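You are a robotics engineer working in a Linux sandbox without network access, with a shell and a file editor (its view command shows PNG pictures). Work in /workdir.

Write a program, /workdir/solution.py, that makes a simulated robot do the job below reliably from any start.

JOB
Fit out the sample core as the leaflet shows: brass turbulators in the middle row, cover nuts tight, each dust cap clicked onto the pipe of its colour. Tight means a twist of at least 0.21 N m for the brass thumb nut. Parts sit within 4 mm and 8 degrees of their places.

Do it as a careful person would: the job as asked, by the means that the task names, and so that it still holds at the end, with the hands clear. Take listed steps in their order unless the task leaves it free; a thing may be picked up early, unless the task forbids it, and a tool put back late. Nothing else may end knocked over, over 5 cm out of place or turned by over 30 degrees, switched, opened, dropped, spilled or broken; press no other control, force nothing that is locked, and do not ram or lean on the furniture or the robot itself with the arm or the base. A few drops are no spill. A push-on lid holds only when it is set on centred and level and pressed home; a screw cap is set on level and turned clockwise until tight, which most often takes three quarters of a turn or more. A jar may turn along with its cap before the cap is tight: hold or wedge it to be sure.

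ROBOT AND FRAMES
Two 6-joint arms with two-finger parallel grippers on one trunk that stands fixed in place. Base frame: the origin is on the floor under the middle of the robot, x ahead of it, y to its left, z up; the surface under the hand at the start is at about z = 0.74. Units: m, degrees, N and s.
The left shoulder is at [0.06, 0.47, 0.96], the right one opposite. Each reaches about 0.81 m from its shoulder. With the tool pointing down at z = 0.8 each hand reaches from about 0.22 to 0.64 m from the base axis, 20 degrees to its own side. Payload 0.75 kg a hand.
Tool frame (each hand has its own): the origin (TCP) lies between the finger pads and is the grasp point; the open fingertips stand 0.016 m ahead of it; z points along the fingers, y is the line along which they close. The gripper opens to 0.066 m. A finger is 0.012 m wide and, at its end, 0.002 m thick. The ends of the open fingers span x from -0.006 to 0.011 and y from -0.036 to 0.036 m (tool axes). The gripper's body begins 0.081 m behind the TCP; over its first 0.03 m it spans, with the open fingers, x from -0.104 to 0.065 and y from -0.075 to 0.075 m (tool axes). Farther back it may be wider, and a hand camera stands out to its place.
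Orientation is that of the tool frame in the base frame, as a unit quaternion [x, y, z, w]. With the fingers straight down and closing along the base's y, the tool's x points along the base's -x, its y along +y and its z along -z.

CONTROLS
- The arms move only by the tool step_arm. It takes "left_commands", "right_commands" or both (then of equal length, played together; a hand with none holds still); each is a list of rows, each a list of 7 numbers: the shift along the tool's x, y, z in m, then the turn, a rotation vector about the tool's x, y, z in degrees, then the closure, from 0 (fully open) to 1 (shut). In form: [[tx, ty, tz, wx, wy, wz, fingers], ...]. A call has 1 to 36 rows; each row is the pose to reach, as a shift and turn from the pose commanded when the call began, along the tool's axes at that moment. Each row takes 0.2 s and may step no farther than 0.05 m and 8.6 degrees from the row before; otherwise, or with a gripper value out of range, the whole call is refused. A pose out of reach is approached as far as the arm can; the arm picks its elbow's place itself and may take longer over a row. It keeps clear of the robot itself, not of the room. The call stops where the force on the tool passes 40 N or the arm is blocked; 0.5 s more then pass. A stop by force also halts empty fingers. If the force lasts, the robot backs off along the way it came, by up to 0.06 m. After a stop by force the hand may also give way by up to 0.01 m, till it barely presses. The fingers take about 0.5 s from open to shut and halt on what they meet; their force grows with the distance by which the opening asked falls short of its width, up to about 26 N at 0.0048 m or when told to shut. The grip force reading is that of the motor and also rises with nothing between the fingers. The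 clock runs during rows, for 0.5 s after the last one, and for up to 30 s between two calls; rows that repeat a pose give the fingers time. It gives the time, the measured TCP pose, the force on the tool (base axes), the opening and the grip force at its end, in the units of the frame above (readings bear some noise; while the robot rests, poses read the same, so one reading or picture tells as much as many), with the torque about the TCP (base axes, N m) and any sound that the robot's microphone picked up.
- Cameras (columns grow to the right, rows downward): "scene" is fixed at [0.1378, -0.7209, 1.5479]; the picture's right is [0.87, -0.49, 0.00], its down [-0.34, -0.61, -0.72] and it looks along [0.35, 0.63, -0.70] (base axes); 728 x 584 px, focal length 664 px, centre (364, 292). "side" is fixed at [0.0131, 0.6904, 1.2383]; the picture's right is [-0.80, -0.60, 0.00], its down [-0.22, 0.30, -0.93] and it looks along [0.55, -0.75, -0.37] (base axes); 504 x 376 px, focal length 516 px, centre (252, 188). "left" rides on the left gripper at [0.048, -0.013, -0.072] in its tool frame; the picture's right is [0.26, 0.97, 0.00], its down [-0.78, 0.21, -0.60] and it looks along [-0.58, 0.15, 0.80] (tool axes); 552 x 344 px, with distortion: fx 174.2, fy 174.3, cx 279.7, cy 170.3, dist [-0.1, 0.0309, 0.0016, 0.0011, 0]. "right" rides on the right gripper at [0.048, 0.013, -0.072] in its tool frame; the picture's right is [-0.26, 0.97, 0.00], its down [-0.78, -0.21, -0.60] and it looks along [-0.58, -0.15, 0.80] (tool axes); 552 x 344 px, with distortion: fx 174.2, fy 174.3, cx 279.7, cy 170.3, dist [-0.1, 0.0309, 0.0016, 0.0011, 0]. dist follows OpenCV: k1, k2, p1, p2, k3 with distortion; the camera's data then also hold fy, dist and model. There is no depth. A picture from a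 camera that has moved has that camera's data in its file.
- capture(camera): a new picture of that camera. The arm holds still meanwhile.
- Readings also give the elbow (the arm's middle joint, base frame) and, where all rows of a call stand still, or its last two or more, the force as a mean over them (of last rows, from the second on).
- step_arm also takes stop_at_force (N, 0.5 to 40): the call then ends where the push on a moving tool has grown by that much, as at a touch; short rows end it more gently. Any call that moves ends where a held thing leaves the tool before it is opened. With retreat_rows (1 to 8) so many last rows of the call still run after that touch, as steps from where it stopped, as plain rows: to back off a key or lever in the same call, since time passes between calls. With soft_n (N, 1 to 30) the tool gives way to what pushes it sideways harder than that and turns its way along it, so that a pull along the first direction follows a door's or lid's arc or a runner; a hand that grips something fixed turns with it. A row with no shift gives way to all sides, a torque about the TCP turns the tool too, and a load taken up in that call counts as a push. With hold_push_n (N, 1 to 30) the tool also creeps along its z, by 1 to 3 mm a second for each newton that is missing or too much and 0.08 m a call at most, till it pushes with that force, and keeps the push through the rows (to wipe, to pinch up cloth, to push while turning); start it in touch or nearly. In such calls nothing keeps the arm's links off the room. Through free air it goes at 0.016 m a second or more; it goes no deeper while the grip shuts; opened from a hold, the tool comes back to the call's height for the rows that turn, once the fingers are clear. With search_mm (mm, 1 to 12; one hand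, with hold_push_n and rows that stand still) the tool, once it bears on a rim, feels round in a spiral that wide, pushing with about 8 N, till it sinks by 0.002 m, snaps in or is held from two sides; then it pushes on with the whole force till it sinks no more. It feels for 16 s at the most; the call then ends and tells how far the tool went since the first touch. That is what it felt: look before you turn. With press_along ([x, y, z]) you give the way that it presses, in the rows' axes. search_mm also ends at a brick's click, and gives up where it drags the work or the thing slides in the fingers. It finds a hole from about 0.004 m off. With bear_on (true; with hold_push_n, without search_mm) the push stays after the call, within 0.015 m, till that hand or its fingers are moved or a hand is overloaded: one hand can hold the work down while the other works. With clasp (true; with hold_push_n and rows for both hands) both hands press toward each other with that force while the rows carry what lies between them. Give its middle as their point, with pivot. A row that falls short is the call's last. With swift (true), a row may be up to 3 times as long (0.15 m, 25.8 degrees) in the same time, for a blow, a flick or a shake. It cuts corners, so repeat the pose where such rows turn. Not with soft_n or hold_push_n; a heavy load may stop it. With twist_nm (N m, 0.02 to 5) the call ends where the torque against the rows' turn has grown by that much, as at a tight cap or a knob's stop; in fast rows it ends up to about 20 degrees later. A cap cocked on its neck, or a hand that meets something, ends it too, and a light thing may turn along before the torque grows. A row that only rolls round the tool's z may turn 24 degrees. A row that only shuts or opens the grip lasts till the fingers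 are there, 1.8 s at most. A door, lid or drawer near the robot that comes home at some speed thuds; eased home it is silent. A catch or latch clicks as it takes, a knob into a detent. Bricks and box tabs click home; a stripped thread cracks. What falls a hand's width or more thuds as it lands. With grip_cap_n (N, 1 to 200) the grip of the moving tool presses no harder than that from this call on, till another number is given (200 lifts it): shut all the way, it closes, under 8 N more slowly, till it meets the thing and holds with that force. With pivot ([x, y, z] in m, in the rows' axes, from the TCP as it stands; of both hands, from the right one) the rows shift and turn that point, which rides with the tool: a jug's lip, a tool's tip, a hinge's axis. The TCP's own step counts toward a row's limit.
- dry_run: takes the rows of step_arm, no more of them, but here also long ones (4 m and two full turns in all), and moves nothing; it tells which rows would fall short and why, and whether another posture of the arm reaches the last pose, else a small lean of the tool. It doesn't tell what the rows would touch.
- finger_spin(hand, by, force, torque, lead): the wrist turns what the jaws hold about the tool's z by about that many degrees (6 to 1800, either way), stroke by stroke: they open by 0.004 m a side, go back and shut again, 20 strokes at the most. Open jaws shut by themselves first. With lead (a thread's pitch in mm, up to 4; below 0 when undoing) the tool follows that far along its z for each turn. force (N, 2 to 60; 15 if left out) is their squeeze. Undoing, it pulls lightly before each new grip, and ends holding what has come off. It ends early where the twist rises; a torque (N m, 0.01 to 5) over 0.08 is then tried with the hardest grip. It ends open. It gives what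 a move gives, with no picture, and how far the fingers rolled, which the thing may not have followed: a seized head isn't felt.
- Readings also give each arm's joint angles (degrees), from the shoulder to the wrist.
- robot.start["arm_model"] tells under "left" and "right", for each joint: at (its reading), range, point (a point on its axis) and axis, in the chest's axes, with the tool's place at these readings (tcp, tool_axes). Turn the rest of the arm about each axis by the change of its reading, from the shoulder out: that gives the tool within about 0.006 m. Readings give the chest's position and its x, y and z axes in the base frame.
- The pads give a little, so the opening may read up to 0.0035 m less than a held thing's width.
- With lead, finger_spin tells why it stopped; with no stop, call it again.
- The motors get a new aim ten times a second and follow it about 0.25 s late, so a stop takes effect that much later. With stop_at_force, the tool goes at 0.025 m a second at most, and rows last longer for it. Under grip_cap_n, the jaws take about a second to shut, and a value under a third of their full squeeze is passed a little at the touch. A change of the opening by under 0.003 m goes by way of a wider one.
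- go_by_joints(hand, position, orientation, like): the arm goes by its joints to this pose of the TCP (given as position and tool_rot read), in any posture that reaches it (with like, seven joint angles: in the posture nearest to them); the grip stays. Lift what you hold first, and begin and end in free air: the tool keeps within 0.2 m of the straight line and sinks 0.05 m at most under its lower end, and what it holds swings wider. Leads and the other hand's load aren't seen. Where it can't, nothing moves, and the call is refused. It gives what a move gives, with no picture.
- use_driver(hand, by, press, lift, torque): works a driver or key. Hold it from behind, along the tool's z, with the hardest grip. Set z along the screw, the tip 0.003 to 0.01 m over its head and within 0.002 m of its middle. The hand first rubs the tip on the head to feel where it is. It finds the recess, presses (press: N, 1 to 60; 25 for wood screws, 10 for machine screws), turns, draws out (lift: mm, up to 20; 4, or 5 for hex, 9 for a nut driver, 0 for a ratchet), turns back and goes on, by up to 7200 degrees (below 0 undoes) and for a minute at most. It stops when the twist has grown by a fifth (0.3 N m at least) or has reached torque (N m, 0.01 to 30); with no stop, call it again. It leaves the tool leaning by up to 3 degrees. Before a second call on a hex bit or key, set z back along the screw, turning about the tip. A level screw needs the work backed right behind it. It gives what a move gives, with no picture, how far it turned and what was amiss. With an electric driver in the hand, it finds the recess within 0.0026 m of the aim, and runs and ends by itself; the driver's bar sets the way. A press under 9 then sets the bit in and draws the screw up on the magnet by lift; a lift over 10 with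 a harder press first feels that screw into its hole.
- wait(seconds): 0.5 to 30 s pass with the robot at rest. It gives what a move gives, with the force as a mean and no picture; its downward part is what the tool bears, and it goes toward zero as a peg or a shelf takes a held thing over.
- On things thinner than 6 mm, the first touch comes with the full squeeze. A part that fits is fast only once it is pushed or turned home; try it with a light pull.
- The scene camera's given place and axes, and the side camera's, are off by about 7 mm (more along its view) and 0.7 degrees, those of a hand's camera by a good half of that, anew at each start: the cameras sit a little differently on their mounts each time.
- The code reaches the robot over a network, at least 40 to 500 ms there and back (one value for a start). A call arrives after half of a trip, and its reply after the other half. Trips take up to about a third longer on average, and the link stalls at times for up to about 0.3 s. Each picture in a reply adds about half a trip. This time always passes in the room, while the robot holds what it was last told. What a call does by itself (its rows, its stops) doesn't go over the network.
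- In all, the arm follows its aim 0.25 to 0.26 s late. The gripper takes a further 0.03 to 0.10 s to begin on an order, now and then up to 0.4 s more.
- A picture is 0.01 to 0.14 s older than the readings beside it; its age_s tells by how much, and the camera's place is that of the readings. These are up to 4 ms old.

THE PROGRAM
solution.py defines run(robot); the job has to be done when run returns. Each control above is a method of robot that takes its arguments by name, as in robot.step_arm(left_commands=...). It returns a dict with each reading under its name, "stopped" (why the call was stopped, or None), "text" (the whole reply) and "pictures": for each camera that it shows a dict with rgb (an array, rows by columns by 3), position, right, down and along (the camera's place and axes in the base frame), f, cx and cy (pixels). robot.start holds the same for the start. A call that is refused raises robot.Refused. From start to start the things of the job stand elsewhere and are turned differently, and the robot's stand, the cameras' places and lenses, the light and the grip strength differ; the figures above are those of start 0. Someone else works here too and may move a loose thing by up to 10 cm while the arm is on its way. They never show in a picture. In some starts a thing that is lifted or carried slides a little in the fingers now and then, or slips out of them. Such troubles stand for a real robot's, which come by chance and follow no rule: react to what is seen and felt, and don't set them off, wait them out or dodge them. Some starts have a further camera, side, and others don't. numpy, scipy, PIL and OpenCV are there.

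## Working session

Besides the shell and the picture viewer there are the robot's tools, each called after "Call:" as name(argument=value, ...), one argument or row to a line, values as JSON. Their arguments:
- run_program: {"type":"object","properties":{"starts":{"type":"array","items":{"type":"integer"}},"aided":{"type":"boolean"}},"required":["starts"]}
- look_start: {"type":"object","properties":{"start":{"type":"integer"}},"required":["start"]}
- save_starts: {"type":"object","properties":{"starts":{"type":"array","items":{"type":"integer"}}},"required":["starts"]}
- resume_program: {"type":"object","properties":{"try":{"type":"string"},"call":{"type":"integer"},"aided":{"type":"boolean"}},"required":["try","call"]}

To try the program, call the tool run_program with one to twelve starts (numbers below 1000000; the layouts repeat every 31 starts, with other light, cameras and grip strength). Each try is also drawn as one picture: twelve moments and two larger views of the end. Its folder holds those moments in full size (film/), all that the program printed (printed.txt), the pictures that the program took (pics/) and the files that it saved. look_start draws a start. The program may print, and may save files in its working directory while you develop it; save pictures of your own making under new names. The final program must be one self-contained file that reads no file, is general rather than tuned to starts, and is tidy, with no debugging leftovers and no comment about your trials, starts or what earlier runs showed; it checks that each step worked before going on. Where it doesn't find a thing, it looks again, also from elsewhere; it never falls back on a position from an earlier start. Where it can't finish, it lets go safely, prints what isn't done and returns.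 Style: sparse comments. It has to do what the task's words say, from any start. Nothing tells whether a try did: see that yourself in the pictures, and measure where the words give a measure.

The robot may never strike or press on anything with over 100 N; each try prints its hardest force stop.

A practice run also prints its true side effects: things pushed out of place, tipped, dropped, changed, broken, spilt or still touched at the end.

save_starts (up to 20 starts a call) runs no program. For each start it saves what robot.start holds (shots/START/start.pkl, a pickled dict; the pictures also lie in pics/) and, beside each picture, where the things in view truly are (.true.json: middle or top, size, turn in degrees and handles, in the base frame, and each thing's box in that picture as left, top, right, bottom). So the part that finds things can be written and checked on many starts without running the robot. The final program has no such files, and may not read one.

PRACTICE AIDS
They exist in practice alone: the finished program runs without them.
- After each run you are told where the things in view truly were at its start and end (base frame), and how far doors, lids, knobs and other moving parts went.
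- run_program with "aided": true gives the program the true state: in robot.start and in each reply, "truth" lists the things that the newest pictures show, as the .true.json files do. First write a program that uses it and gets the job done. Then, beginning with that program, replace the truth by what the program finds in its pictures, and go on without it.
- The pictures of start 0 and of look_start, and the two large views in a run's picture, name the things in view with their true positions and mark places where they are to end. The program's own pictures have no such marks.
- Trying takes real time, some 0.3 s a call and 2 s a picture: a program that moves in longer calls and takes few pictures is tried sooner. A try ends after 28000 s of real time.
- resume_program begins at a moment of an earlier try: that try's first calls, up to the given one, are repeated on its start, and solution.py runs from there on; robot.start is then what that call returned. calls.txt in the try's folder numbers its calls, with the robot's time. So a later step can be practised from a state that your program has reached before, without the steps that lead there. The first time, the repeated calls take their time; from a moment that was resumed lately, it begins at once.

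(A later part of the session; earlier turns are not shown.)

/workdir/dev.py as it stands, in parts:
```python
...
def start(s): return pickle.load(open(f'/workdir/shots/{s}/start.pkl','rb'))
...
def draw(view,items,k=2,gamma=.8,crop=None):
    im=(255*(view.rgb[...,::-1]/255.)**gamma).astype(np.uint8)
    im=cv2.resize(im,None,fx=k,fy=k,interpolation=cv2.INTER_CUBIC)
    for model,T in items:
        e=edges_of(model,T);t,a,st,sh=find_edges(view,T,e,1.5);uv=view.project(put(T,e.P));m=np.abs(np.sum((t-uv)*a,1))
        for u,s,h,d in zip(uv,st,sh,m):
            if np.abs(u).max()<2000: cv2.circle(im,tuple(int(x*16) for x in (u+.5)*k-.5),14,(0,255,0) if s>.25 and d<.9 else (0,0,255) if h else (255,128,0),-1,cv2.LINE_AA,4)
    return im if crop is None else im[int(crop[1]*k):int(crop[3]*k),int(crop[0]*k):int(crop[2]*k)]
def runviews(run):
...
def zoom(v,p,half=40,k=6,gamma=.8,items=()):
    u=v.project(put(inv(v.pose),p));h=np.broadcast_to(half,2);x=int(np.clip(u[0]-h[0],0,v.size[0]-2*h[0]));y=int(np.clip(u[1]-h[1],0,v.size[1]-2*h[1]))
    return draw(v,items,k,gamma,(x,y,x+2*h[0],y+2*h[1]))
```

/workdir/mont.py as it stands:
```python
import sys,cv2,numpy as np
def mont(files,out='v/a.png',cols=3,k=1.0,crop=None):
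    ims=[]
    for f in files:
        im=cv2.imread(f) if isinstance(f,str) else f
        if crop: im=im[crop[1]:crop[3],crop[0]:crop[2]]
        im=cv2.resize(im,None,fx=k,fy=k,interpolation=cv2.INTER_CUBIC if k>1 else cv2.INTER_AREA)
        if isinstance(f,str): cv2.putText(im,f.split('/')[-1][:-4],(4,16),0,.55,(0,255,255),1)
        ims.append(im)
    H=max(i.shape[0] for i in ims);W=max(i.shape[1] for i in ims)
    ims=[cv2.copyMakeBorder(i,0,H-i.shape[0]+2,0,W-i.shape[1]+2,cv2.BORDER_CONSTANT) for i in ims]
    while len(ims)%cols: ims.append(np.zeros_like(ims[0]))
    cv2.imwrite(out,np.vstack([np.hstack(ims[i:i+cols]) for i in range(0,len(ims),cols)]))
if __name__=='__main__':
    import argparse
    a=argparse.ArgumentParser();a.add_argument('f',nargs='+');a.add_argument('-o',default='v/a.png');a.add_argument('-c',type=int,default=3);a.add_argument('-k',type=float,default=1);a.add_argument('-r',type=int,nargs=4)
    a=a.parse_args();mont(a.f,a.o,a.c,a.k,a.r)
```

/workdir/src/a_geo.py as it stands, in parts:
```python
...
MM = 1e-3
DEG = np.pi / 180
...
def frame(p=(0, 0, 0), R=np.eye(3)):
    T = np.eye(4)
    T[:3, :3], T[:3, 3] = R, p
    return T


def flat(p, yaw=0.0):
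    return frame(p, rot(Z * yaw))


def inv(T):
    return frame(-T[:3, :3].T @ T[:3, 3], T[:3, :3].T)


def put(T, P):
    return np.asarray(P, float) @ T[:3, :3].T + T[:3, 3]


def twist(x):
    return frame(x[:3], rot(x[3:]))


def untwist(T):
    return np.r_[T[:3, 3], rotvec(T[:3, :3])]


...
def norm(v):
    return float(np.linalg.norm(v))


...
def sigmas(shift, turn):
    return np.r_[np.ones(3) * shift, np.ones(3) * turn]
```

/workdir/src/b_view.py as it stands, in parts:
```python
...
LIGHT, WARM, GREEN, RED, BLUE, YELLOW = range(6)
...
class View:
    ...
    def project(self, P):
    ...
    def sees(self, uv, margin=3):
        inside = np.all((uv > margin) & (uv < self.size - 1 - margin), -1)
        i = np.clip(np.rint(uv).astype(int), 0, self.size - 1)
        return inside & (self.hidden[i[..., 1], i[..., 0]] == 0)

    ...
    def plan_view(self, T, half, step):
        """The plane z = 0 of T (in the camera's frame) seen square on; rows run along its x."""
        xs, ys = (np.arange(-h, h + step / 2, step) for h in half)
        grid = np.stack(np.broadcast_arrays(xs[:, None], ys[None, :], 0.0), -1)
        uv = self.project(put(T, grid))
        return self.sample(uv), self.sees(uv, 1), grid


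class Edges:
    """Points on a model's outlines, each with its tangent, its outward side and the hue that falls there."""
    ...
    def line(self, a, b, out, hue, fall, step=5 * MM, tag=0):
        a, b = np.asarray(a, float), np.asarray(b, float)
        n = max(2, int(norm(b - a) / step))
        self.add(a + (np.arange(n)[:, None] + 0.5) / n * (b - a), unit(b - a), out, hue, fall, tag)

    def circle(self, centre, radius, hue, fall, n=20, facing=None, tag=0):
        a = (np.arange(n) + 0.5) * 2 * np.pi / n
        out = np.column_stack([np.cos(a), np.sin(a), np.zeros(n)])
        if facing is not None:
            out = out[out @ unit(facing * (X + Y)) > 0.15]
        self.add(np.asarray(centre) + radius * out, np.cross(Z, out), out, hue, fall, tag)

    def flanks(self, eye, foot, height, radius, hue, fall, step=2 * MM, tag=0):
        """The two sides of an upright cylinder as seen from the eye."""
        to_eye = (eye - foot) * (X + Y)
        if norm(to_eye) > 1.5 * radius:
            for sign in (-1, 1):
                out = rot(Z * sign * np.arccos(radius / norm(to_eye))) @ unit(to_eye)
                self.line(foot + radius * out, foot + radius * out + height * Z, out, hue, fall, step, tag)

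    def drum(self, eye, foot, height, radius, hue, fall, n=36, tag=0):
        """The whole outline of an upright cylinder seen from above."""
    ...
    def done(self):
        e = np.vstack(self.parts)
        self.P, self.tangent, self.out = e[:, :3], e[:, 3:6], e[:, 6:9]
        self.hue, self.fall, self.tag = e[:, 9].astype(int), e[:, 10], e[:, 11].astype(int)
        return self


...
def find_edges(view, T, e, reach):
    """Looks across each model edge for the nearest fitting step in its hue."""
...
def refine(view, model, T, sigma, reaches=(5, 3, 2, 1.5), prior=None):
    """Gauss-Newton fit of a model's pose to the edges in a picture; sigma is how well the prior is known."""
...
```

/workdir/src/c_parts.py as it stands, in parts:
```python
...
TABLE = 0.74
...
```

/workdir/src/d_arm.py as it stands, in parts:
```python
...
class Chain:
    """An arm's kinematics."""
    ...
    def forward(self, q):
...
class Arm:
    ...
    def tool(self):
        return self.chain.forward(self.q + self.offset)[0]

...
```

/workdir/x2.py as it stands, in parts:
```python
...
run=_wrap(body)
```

View /workdir/v/a.png

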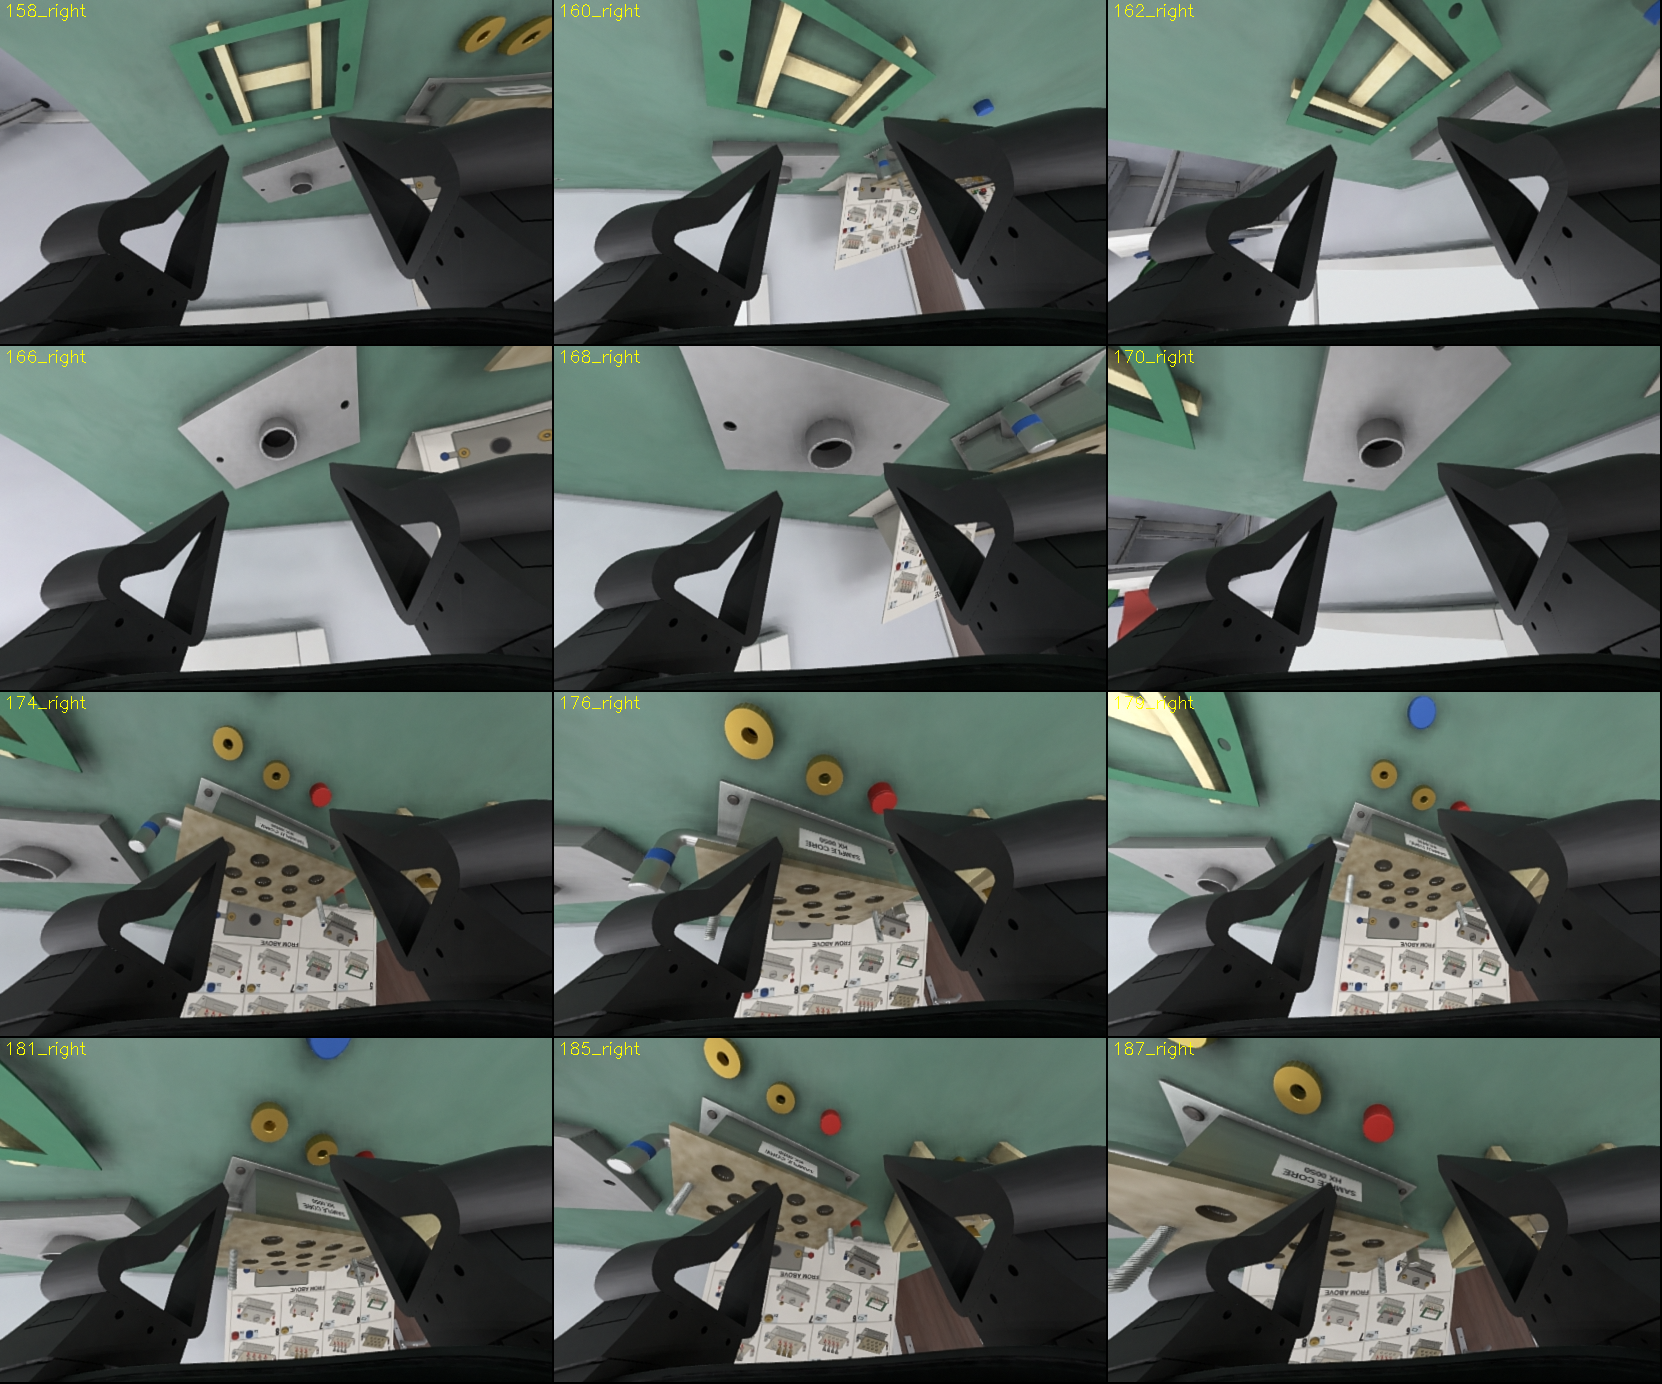

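```bash
cd /workdir; python -c "
from dev import *
L,V=runviews('006_start21');C=L['core'];T={t['name']+str(i):np.array(t['centre']) for i,t in enumerate(V[0].truth)};print({k:v*1e3 for k,v in T.items() if 'turb' not in k})
N=[v for k,v in T.items() if 'nut' in k];cap=[v for k,v in T.items() if 'cap' in k][0]
ims=[zoom(V[34],N[0],35,5,.7),zoom(V[34],N[1],35,5,.7),zoom(V[27],N[0],35,5,.7),zoom(V[38],cap,35,5,.7),
zoom(V[10],put(C,[0,.135,-.012]),35,5),zoom(V[25],put(C,[0,-.135,-.012]),35,5),zoom(V[34],put(C,[0,-.135,-.012]),35,5),zoom(V[38],put(C,[0,-.085,.02]),35,5),
zoom(V[10],put(C,[0,.085,.02]),35,5),zoom(V[25],put(C,[0,-.085,.02]),35,5),zoom(V[9],put(C,[0,.135,-.012]),35,5),zoom(V[37],put(C,[0,-.135,-.012]),35,5)]
mont(ims,cols=4)
"
```

```text
{'header gasket11': array([ 528., -340.,  757.]), 'header cover12': array([ 723., -290.,  765.]), 'brass thumb nut13': array([485., -54., 747.]), 'brass thumb nut14': array([ 480., -108.,  747.]), 'red dust cap15': array([481.,   3., 748.])}
```

View /workdir/v/a.png

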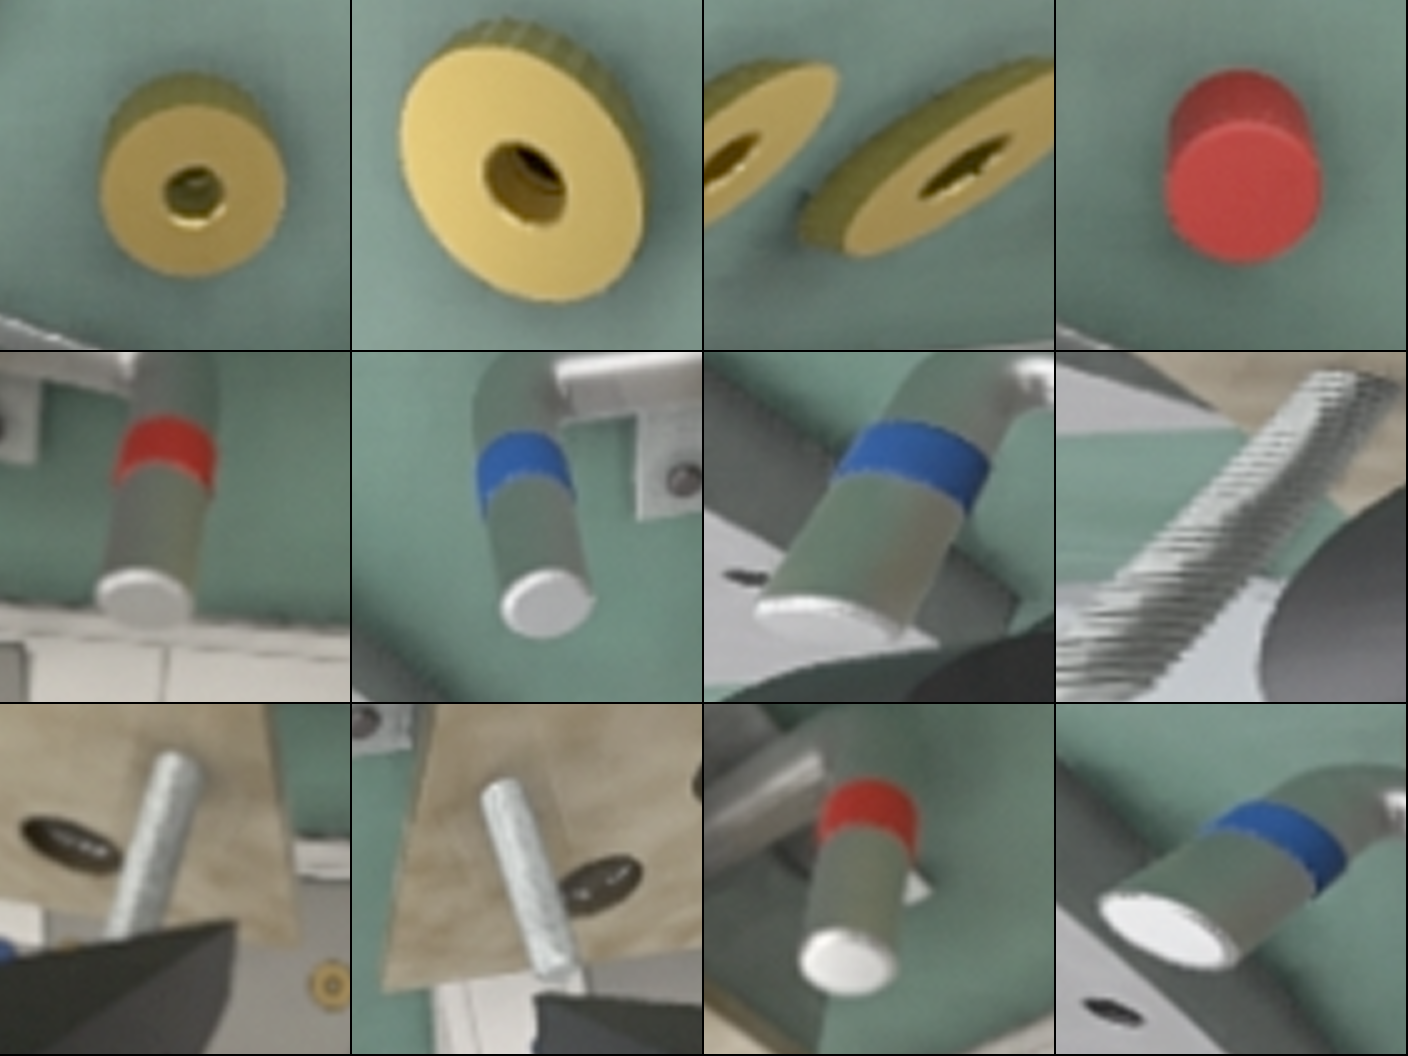

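```bash
cd /workdir; cat >> dev.py <<'EOF'
def posed(run):
    L,V=runviews(run);s=start(int(run.split('start')[1])%31)
    for v in V:
        ch=Chain(s['arm_model'][v.side],np.round(s['chest position'],2));a=L['arms'][v.side]
        v.tool=ch.forward(v.q+a['offset'])[0];v.mount=a['mount'];v.pose=v.tool@v.mount
    return L,V
def measure(make,th,sig,items,reaches=(4,3,2,1.5,1.5),slack=(.3*MM,.06*DEG)):
    """items: (view, place of the model in the room); th shared"""
    th=np.array(th,float);th0=th.copy();n=len(th);T0=[inv(v.pose)@P for v,P in items];Ts=list(T0);sig=np.maximum(np.broadcast_to(sig,n),1e-8)
    for reach in reaches:
        H=np.diag(sig**-2.);g=-(th-th0)/sig**2;loc=[];al=[]
        for (v,_),T,P0 in zip(items,Ts,T0):
            eye=inv(T)[:3,3];e=make(th)(eye).done();t,a,st,sh=find_edges(v,T,e,reach)
            f=lambda P,T:np.sum((v.project(put(T,P))-t)*a,1)
            r=f(e.P,T);Jt=[]
            for d in np.eye(n)*1e-7:
                P=make(th+d)(eye).done().P;Jt.append((f(P,T)-r)/1e-7 if len(P)==len(r) else r*0)
            Jt=np.column_stack(Jt);Jp=np.column_stack([(f(e.P,twist(d)@T)-r)/1e-6 for d in np.eye(6)*1e-6])
            w=st/(1+(r/(.4*reach))**2)**2/.4**2;W=sigmas(*slack)**-2
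            A=Jp.T@(Jp*w[:,None])+np.diag(W);B=Jp.T@(Jt*w[:,None]);gp=-Jp.T@(w*r)-W*untwist(T@inv(P0));Ai=np.linalg.inv(A)
            H=H+Jt.T@(Jt*w[:,None])-B.T@Ai@B;g=g-Jt.T@(w*r)-B.T@Ai@gp;loc.append((Ai,B,gp));al+=list(np.abs(r[st>.25]))
        d=np.linalg.solve(H,g);th=th+d;Ts=[twist(Ai@(gp-B@d))@T for T,(Ai,B,gp) in zip(Ts,loc)]
    return th,Ts,(round(np.median(al),2),len(al)),np.sqrt(np.diag(np.linalg.inv(H)))
def plan(v,T,half,step=.25*MM,gamma=.8):
    li,seen,g=v.plan_view(inv(v.pose)@T,half,step)
    return np.ascontiguousarray((255*np.clip(li,0,1)**(gamma/2.2)).astype(np.uint8)[::-1,::-1,::-1])
EOF
cat > m1.py <<'EOF'
from dev import *
for run in('006_start21','006_start4','006_start9'):
    L,V=posed(run);C=L['core']
    for v in V:
        f=refine(v,core_model,inv(v.pose)@C,sigmas(.6*MM,.1*DEG),(2.5,1.5))
        if f.count>80: v.pose=C@inv(f.T)
    for sg,hue in((1,RED),(-1,BLUE)):
        def make(t):
            def m(eye):
                e=Edges();x,y,zt,r,zb0,zb1,rb=t
                e.circle([x,sg*y,zt],r,LIGHT,.3,28);e.flanks(eye,np.array([x,sg*y,zb0]),zb1-zb0,rb,hue,.5,1.01*MM)
                e.circle([x,sg*y,zb0],rb,hue,.5,28,eye-[x,sg*y,0]);e.circle([x,sg*y,zb1],rb,hue,-.5,28,eye-[x,sg*y,0]);return e
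            return m
        it=[(v,C) for v in V if norm(put(inv(v.pose)@C,[0,sg*.135,0]))<.22 and v.sees(v.project(put(inv(v.pose)@C,[0,sg*.135,-.01])))]
        th,Ts,med,sd=measure(make,np.array([0,135,2,8,-29,-21,8.5])*MM,3*MM,it);print(run,'pipe',sg,th*1e3,med,sd*1e3,len(it))
    for t in V[0].truth:
        if 'nut' in t['name'] or 'cap' in t['name']:
            p=np.array(t['centre']);p[2]=TABLE;nut='nut' in t['name']
            def make(t):
                def m(eye):
                    e=Edges();x,y,z0,z1,r,rh=t
                    e.drum(eye,[x,y,z0],z1-z0,r,YELLOW if nut else RED,.4)
                    if nut: e.circle([x,y,z1],rh,LIGHT,-.4,16)
                    return e
                return m
            it=[(v,flat(p)) for v in V if norm(put(inv(v.pose),p))<.24 and v.sees(v.project(put(inv(v.pose),p)))]
            if len(it)<3: continue
            th,Ts,med,sd=measure(make,np.array([0,0,0,15 if nut else 17,14 if nut else 11.5,4.5])*MM,3*MM,it);print(run,t['name'],th*1e3,med,sd*1e3,len(it))
EOF
python m1.py
```

```text
006_start21 pipe 1 [  0.2  134.92   2.68   7.83 -27.15 -17.17   8.51] (np.float64(0.32), 208) [0.36 0.19 0.36 0.04 0.46 0.43 0.06] 4
006_start21 pipe -1 [  0.16 135.13   3.04   7.56 -27.21 -17.26   8.53] (np.float64(0.27), 361) [0.29 0.16 0.28 0.05 0.34 0.32 0.05] 6
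006_start21 brass thumb nut [-2.99  0.49  5.95 15.84 13.71  4.37] (np.float64(0.25), 333) [0.25 0.19 0.56 0.52 0.06 0.05] 6
006_start21 brass thumb nut [-3.18  0.34  8.93 16.04 13.71  4.59] (np.float64(0.19), 263) [0.29 0.16 0.75 0.66 0.07 0.05] 5
006_start21 red dust cap [-3.32 -0.17  1.03 17.72 11.14  4.5 ] (np.float64(0.06), 184) [0.37 0.43 0.93 0.84 0.08 3.  ] 4
006_start4 pipe 1 [  0.12 134.75   2.59   7.79 -27.04 -16.92   8.58] (np.float64(0.26), 220) [0.38 0.19 0.37 0.05 0.47 0.44 0.05] 4
006_start4 pipe -1 [  0.04 134.87   2.87   7.76 -27.3  -17.41   8.42] (np.float64(0.27), 355) [0.28 0.16 0.25 0.05 0.3  0.28 0.05] 6
006_start4 brass thumb nut [ 0.09 -5.05  4.38 14.87 13.81  4.3 ] (np.float64(0.16), 157) [0.47 0.5  0.94 0.87 0.11 0.09] 3
006_start4 red dust cap [-1.14 -5.68  1.17 17.86 11.17  4.5 ] (np.float64(0.08), 173) [0.38 0.19 0.87 0.75 0.07 3.  ] 4
006_start9 pipe 1 [  0.29 134.53   2.42   7.64 -27.72 -17.61   8.56] (np.float64(0.29), 128) [0.49 0.36 0.48 0.09 0.62 0.57 0.09] 2
006_start9 pipe -1 [  0.09 135.19   3.06   7.7  -27.11 -17.07   8.55] (np.float64(0.26), 245) [0.32 0.19 0.34 0.05 0.42 0.4  0.06] 4
```

```bash
cd /workdir; cat > m2.py <<'EOF'
from dev import *
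L,V=posed('006_start21');C=L['core'];tr=V[0].truth
tb=[t for t in tr if 'turb' in t['name']];P=np.array([t['centre'] for t in tb]);print([(t['name'][0],t['centre'][:2],t['yaw']) for t in tb])
g=[t for t in tr if 'gasket' in t['name']][0];c=[t for t in tr if 'cover' in t['name']][0];print(g,c)
yaw=np.radians(np.mean([t['yaw'] for t in tb])+90)
ims=[plan(V[11],flat([*P.mean(0)[:2],C[2,3]],yaw),(.125,.1),.4*MM),plan(V[12],flat([*P.mean(0)[:2],C[2,3]],yaw),(.125,.1),.4*MM),
 plan(V[27],flat([*g['centre'][:2],.7588],np.radians(g['yaw'])),(.125,.1),.4*MM),plan(V[30],flat([*c['centre'][:2],.7658],np.radians(c['yaw'])),(.125,.1),.4*MM)]
mont(ims,cols=4,k=.85)
EOF
python m2.py
```

```text
[('s', [0.404, 0.216], -66.0), ('s', [0.448, 0.15], -57.0), ('s', [0.443, 0.242], -48.0), ('s', [0.465, 0.208], -66.0), ('s', [0.503, 0.233], -57.0), ('s', [0.525, 0.2], -48.0), ('s', [0.52, 0.292], -66.0), ('s', [0.541, 0.259], -57.0), ('b', [0.426, 0.183], -48.0), ('b', [0.486, 0.175], -66.0), ('b', [0.481, 0.267], -57.0)]
{'name': 'header gasket', 'centre': [0.528, -0.34, 0.757], 'size': [0.2, 0.124, 0.002], 'yaw': -79.0, 'tilt': 0, 'foot_top_z': [0.756, 0.758]} {'name': 'header cover', 'centre': [0.723, -0.29, 0.765], 'size': [0.2, 0.12, 0.05], 'yaw': -67.0, 'tilt': 0, 'foot_top_z': [0.74, 0.79]}
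```

View /workdir/v/a.png

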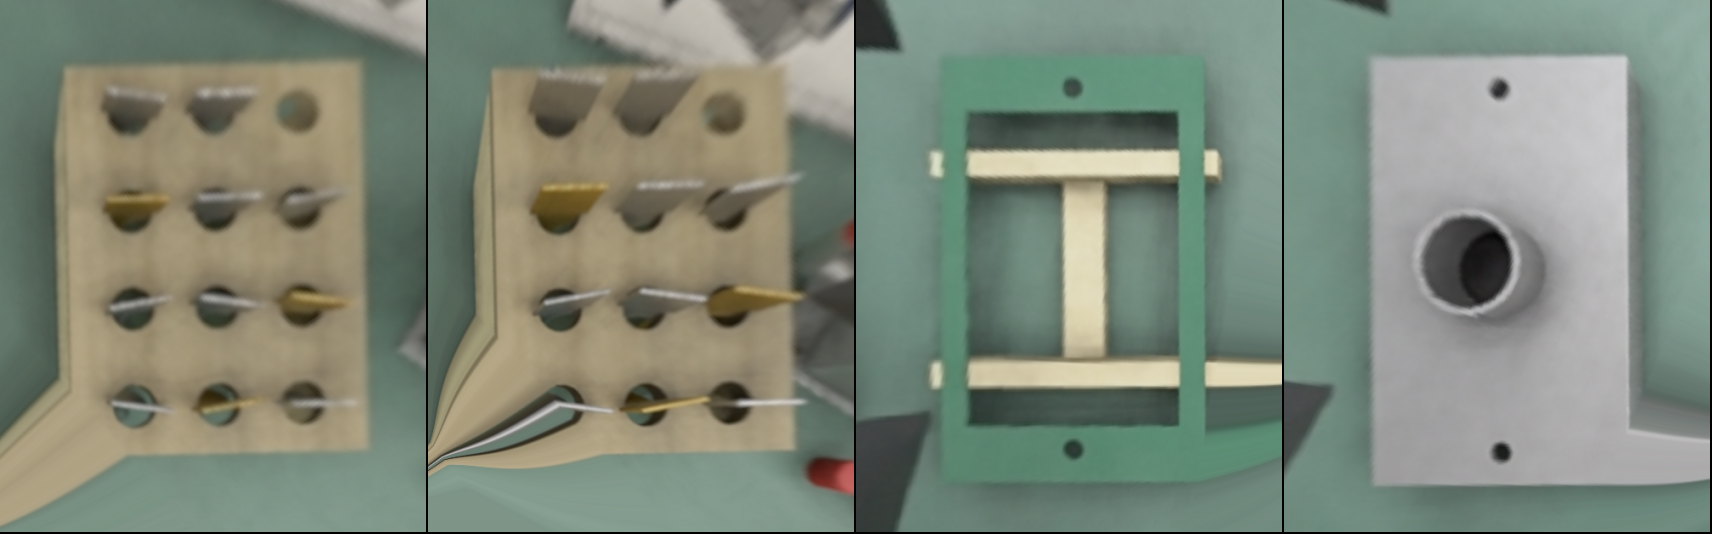

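```bash
cd /workdir; cat > m3.py <<'EOF'
from dev import *
def moved(m,x,y,z,a):
    T=flat([x,y,z],a)
    def model(eye):
        e=m(put(inv(T),eye))
        for p in e.parts: p[:,:3]=put(T,p[:,:3]);p[:,3:6]=p[:,3:6]@T[:3,:3].T;p[:,6:9]=p[:,6:9]@T[:3,:3].T
        return e
    return model
out=[]
for run in('006_start21','006_start4','006_start9'):
    L,V=posed(run);C=L['core'];tr=V[0].truth
    def near(p,d=.3): return [v for v in V if norm(put(inv(v.pose),p))<d and v.sees(v.project(put(inv(v.pose),p)))]
    tb=[t for t in tr if 'turb' in t['name']];P=np.array([t['centre'] for t in tb]);yaw=np.radians(np.mean([t['yaw'] for t in tb])+90)
    R0=flat([*P.mean(0)[:2],C[2,3]],yaw)@frame([.069/11,-.04/11,0])
    def make(t):
        def m(eye):
            e=Edges();px,py,r,hx,hy,th=t[4:]
            for i in(-1.5,-.5,.5,1.5):
                for j in(-1,0,1): e.circle([i*px,j*py,0],r,LIGHT,-.4,16)
            for out,al,d,w in((X,Y,hx,.066),(-X,Y,hx,.066),(Y,X,hy,.086),(-Y,X,hy,.086)):
                if eye@out<.07 if out[1] else eye@out<.09: e.line(d*out-w*al,d*out+w*al,out,WARM,.25)
            return e
        return moved(m,*t[:4])
    it=[(v,R0) for v in V[11:16]]
    th,Ts,med,sd=measure(make,np.array([0,0,0,0,46,40,10.4,90,70,3])*MM,np.array([5,5,2,20,1,1,1,3,3,1])*MM,it,(6,5,4,3,2,1.5,1.5));print(run,'rack',th*1e3,med,sd*1e3)
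    if run.endswith('21'): out+=[draw(v,[(make(th),T)],1.5,crop=(100,0,450,200)) for (v,_),T in zip(it,Ts)][:4]
    for t in tr:
        if 'gasket' in t['name']:
            G=flat([*t['centre'][:2],C[2,3]-.054],np.radians(t['yaw']));it=[(v,G) for v in near(G[:3,3])]
            def make(t):
                def m(eye):
                    e=Edges();hx,hy,wx,wy,d,r=t[4:]
                    for out,al,dd,w in((X,Y,hx,.06),(-X,Y,hx,.06),(Y,X,hy,.098),(-Y,X,hy,.098)): e.line(dd*out-w*al-.001*Z,dd*out+w*al-.001*Z,out,GREEN,.25)
                    for out,al,dd,w in((X,Y,wx,.046),(-X,Y,wx,.046),(Y,X,wy,.07),(-Y,X,wy,.07)): e.line(dd*out-w*al-.001*Z,dd*out+w*al-.001*Z,-out,GREEN,.25)
                    for s in(-1,1): e.circle([s*d,0,-.001],r,GREEN,-.25,14)
                    return e
                return moved(m,*t[:4])
            th,Ts,med,sd=measure(make,np.array([0,0,0,0,100,62,74,50,85,5])*MM,np.array([5,5,2,20,2,2,3,3,1,1])*MM,it,(6,5,4,3,2,1.5,1.5));print(run,'gasket',th*1e3,med,sd*1e3,len(it))
            if run.endswith('21'): out+=[draw(v,[(make(th),T)],1.5,crop=(100,0,450,200)) for (v,_),T in zip(it,Ts)][-3:]
        if 'cover' in t['name']:
            G=flat([*t['centre'][:2],C[2,3]-.047],np.radians(t['yaw']));it=[(v,G) for v in near(G[:3,3])]
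            if len(it)<3: continue
            def make(t):
                def m(eye):
                    e=Edges();hx,hy,h,d,r,rn,ri,hn=t[4:]
                    for out,al,dd,w,d0 in((X,Y,hx,.058,.1),(-X,Y,hx,.058,.1),(Y,X,hy,.098,.06),(-Y,X,hy,.098,.06)):
                        z=-h*Z*(eye@out>d0);e.line(dd*out-w*al+z,dd*out+w*al+z,out,WARM,.2)
                    for s in(-1,1): e.circle([s*d,0,0],r,LIGHT,-.5,14)
                    e.circle([0,0,hn],ri,LIGHT,-.4,30);e.circle([0,0,hn],rn,LIGHT,.25,30,eye);e.circle([0,0,0],rn,LIGHT,-.2,30,eye)
                    return e
                return moved(m,*t[:4])
            th,Ts,med,sd=measure(make,np.array([0,0,0,0,100,60,25,85,5,21,18,25])*MM,np.array([5,5,3,20,2,2,3,1,1,3,3,3])*MM,it,(6,5,4,3,2,1.5,1.5));print(run,'cover',th*1e3,med,sd*1e3,len(it))
            if run.endswith('21'): out+=[draw(v,[(make(th),T)],1.5,crop=(100,0,450,200)) for (v,_),T in zip(it,Ts)][-3:]
mont(out,cols=3)
EOF
python m3.py
```

```text
006_start21 rack [-1.98  1.3  -2.04 20.77 46.27 40.22 10.64 92.39 70.24  3.  ] (np.float64(0.13), 1184) [0.17 0.23 0.29 0.61 0.08 0.08 0.03 0.17 0.14 1.  ]
006_start21 gasket [ -1.27  -1.9    0.06   2.81 100.46  62.22  73.45  49.43  85.42   3.77] (np.float64(0.22), 660) [0.21 0.35 0.47 0.86 0.26 0.17 0.19 0.14 0.23 0.07] 3
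006_start21 cover [-2.08 -2.44  0.93  5.87 99.8  59.73 25.2  84.93  4.84 22.07 18.92 23.73] (np.float64(0.11), 638) [0.21 0.31 0.37 0.96 0.22 0.17 0.4  0.19 0.06 0.08 0.07 0.1 ] 4
006_start4 rack [ 0.84 -6.18 -2.16  1.27 46.18 40.12 10.62 92.21 70.22  3.  ] (np.float64(0.15), 1110) [0.2  0.23 0.3  0.66 0.08 0.08 0.03 0.18 0.15 1.  ]
006_start4 gasket [  5.14  -2.14   0.06  -5.66 100.59  62.1   73.2   49.41  85.04   3.73] (np.float64(0.24), 757) [0.19 0.26 0.35 0.84 0.18 0.12 0.15 0.1  0.18 0.07] 4
006_start4 cover [ -6.54   2.91   0.34 -13.75  99.75  59.51  25.28  84.82   4.9   22.08  18.76  23.64] (np.float64(0.14), 921) [0.17 0.28 0.29 0.83 0.17 0.13 0.21 0.14 0.05 0.07 0.06 0.09] 5
006_start9 rack [ 1.11 -3.61 -1.99 -6.17 46.2  40.24 10.63 92.33 70.3   3.  ] (np.float64(0.13), 1139) [0.22 0.19 0.31 0.62 0.09 0.08 0.03 0.19 0.13 1.  ]
006_start9 gasket [ -0.92  -7.98   1.42 -12.61 100.55  62.16  73.32  49.45  85.51   3.86] (np.float64(0.25), 663) [0.21 0.31 0.43 0.85 0.24 0.16 0.18 0.13 0.21 0.07] 3
```

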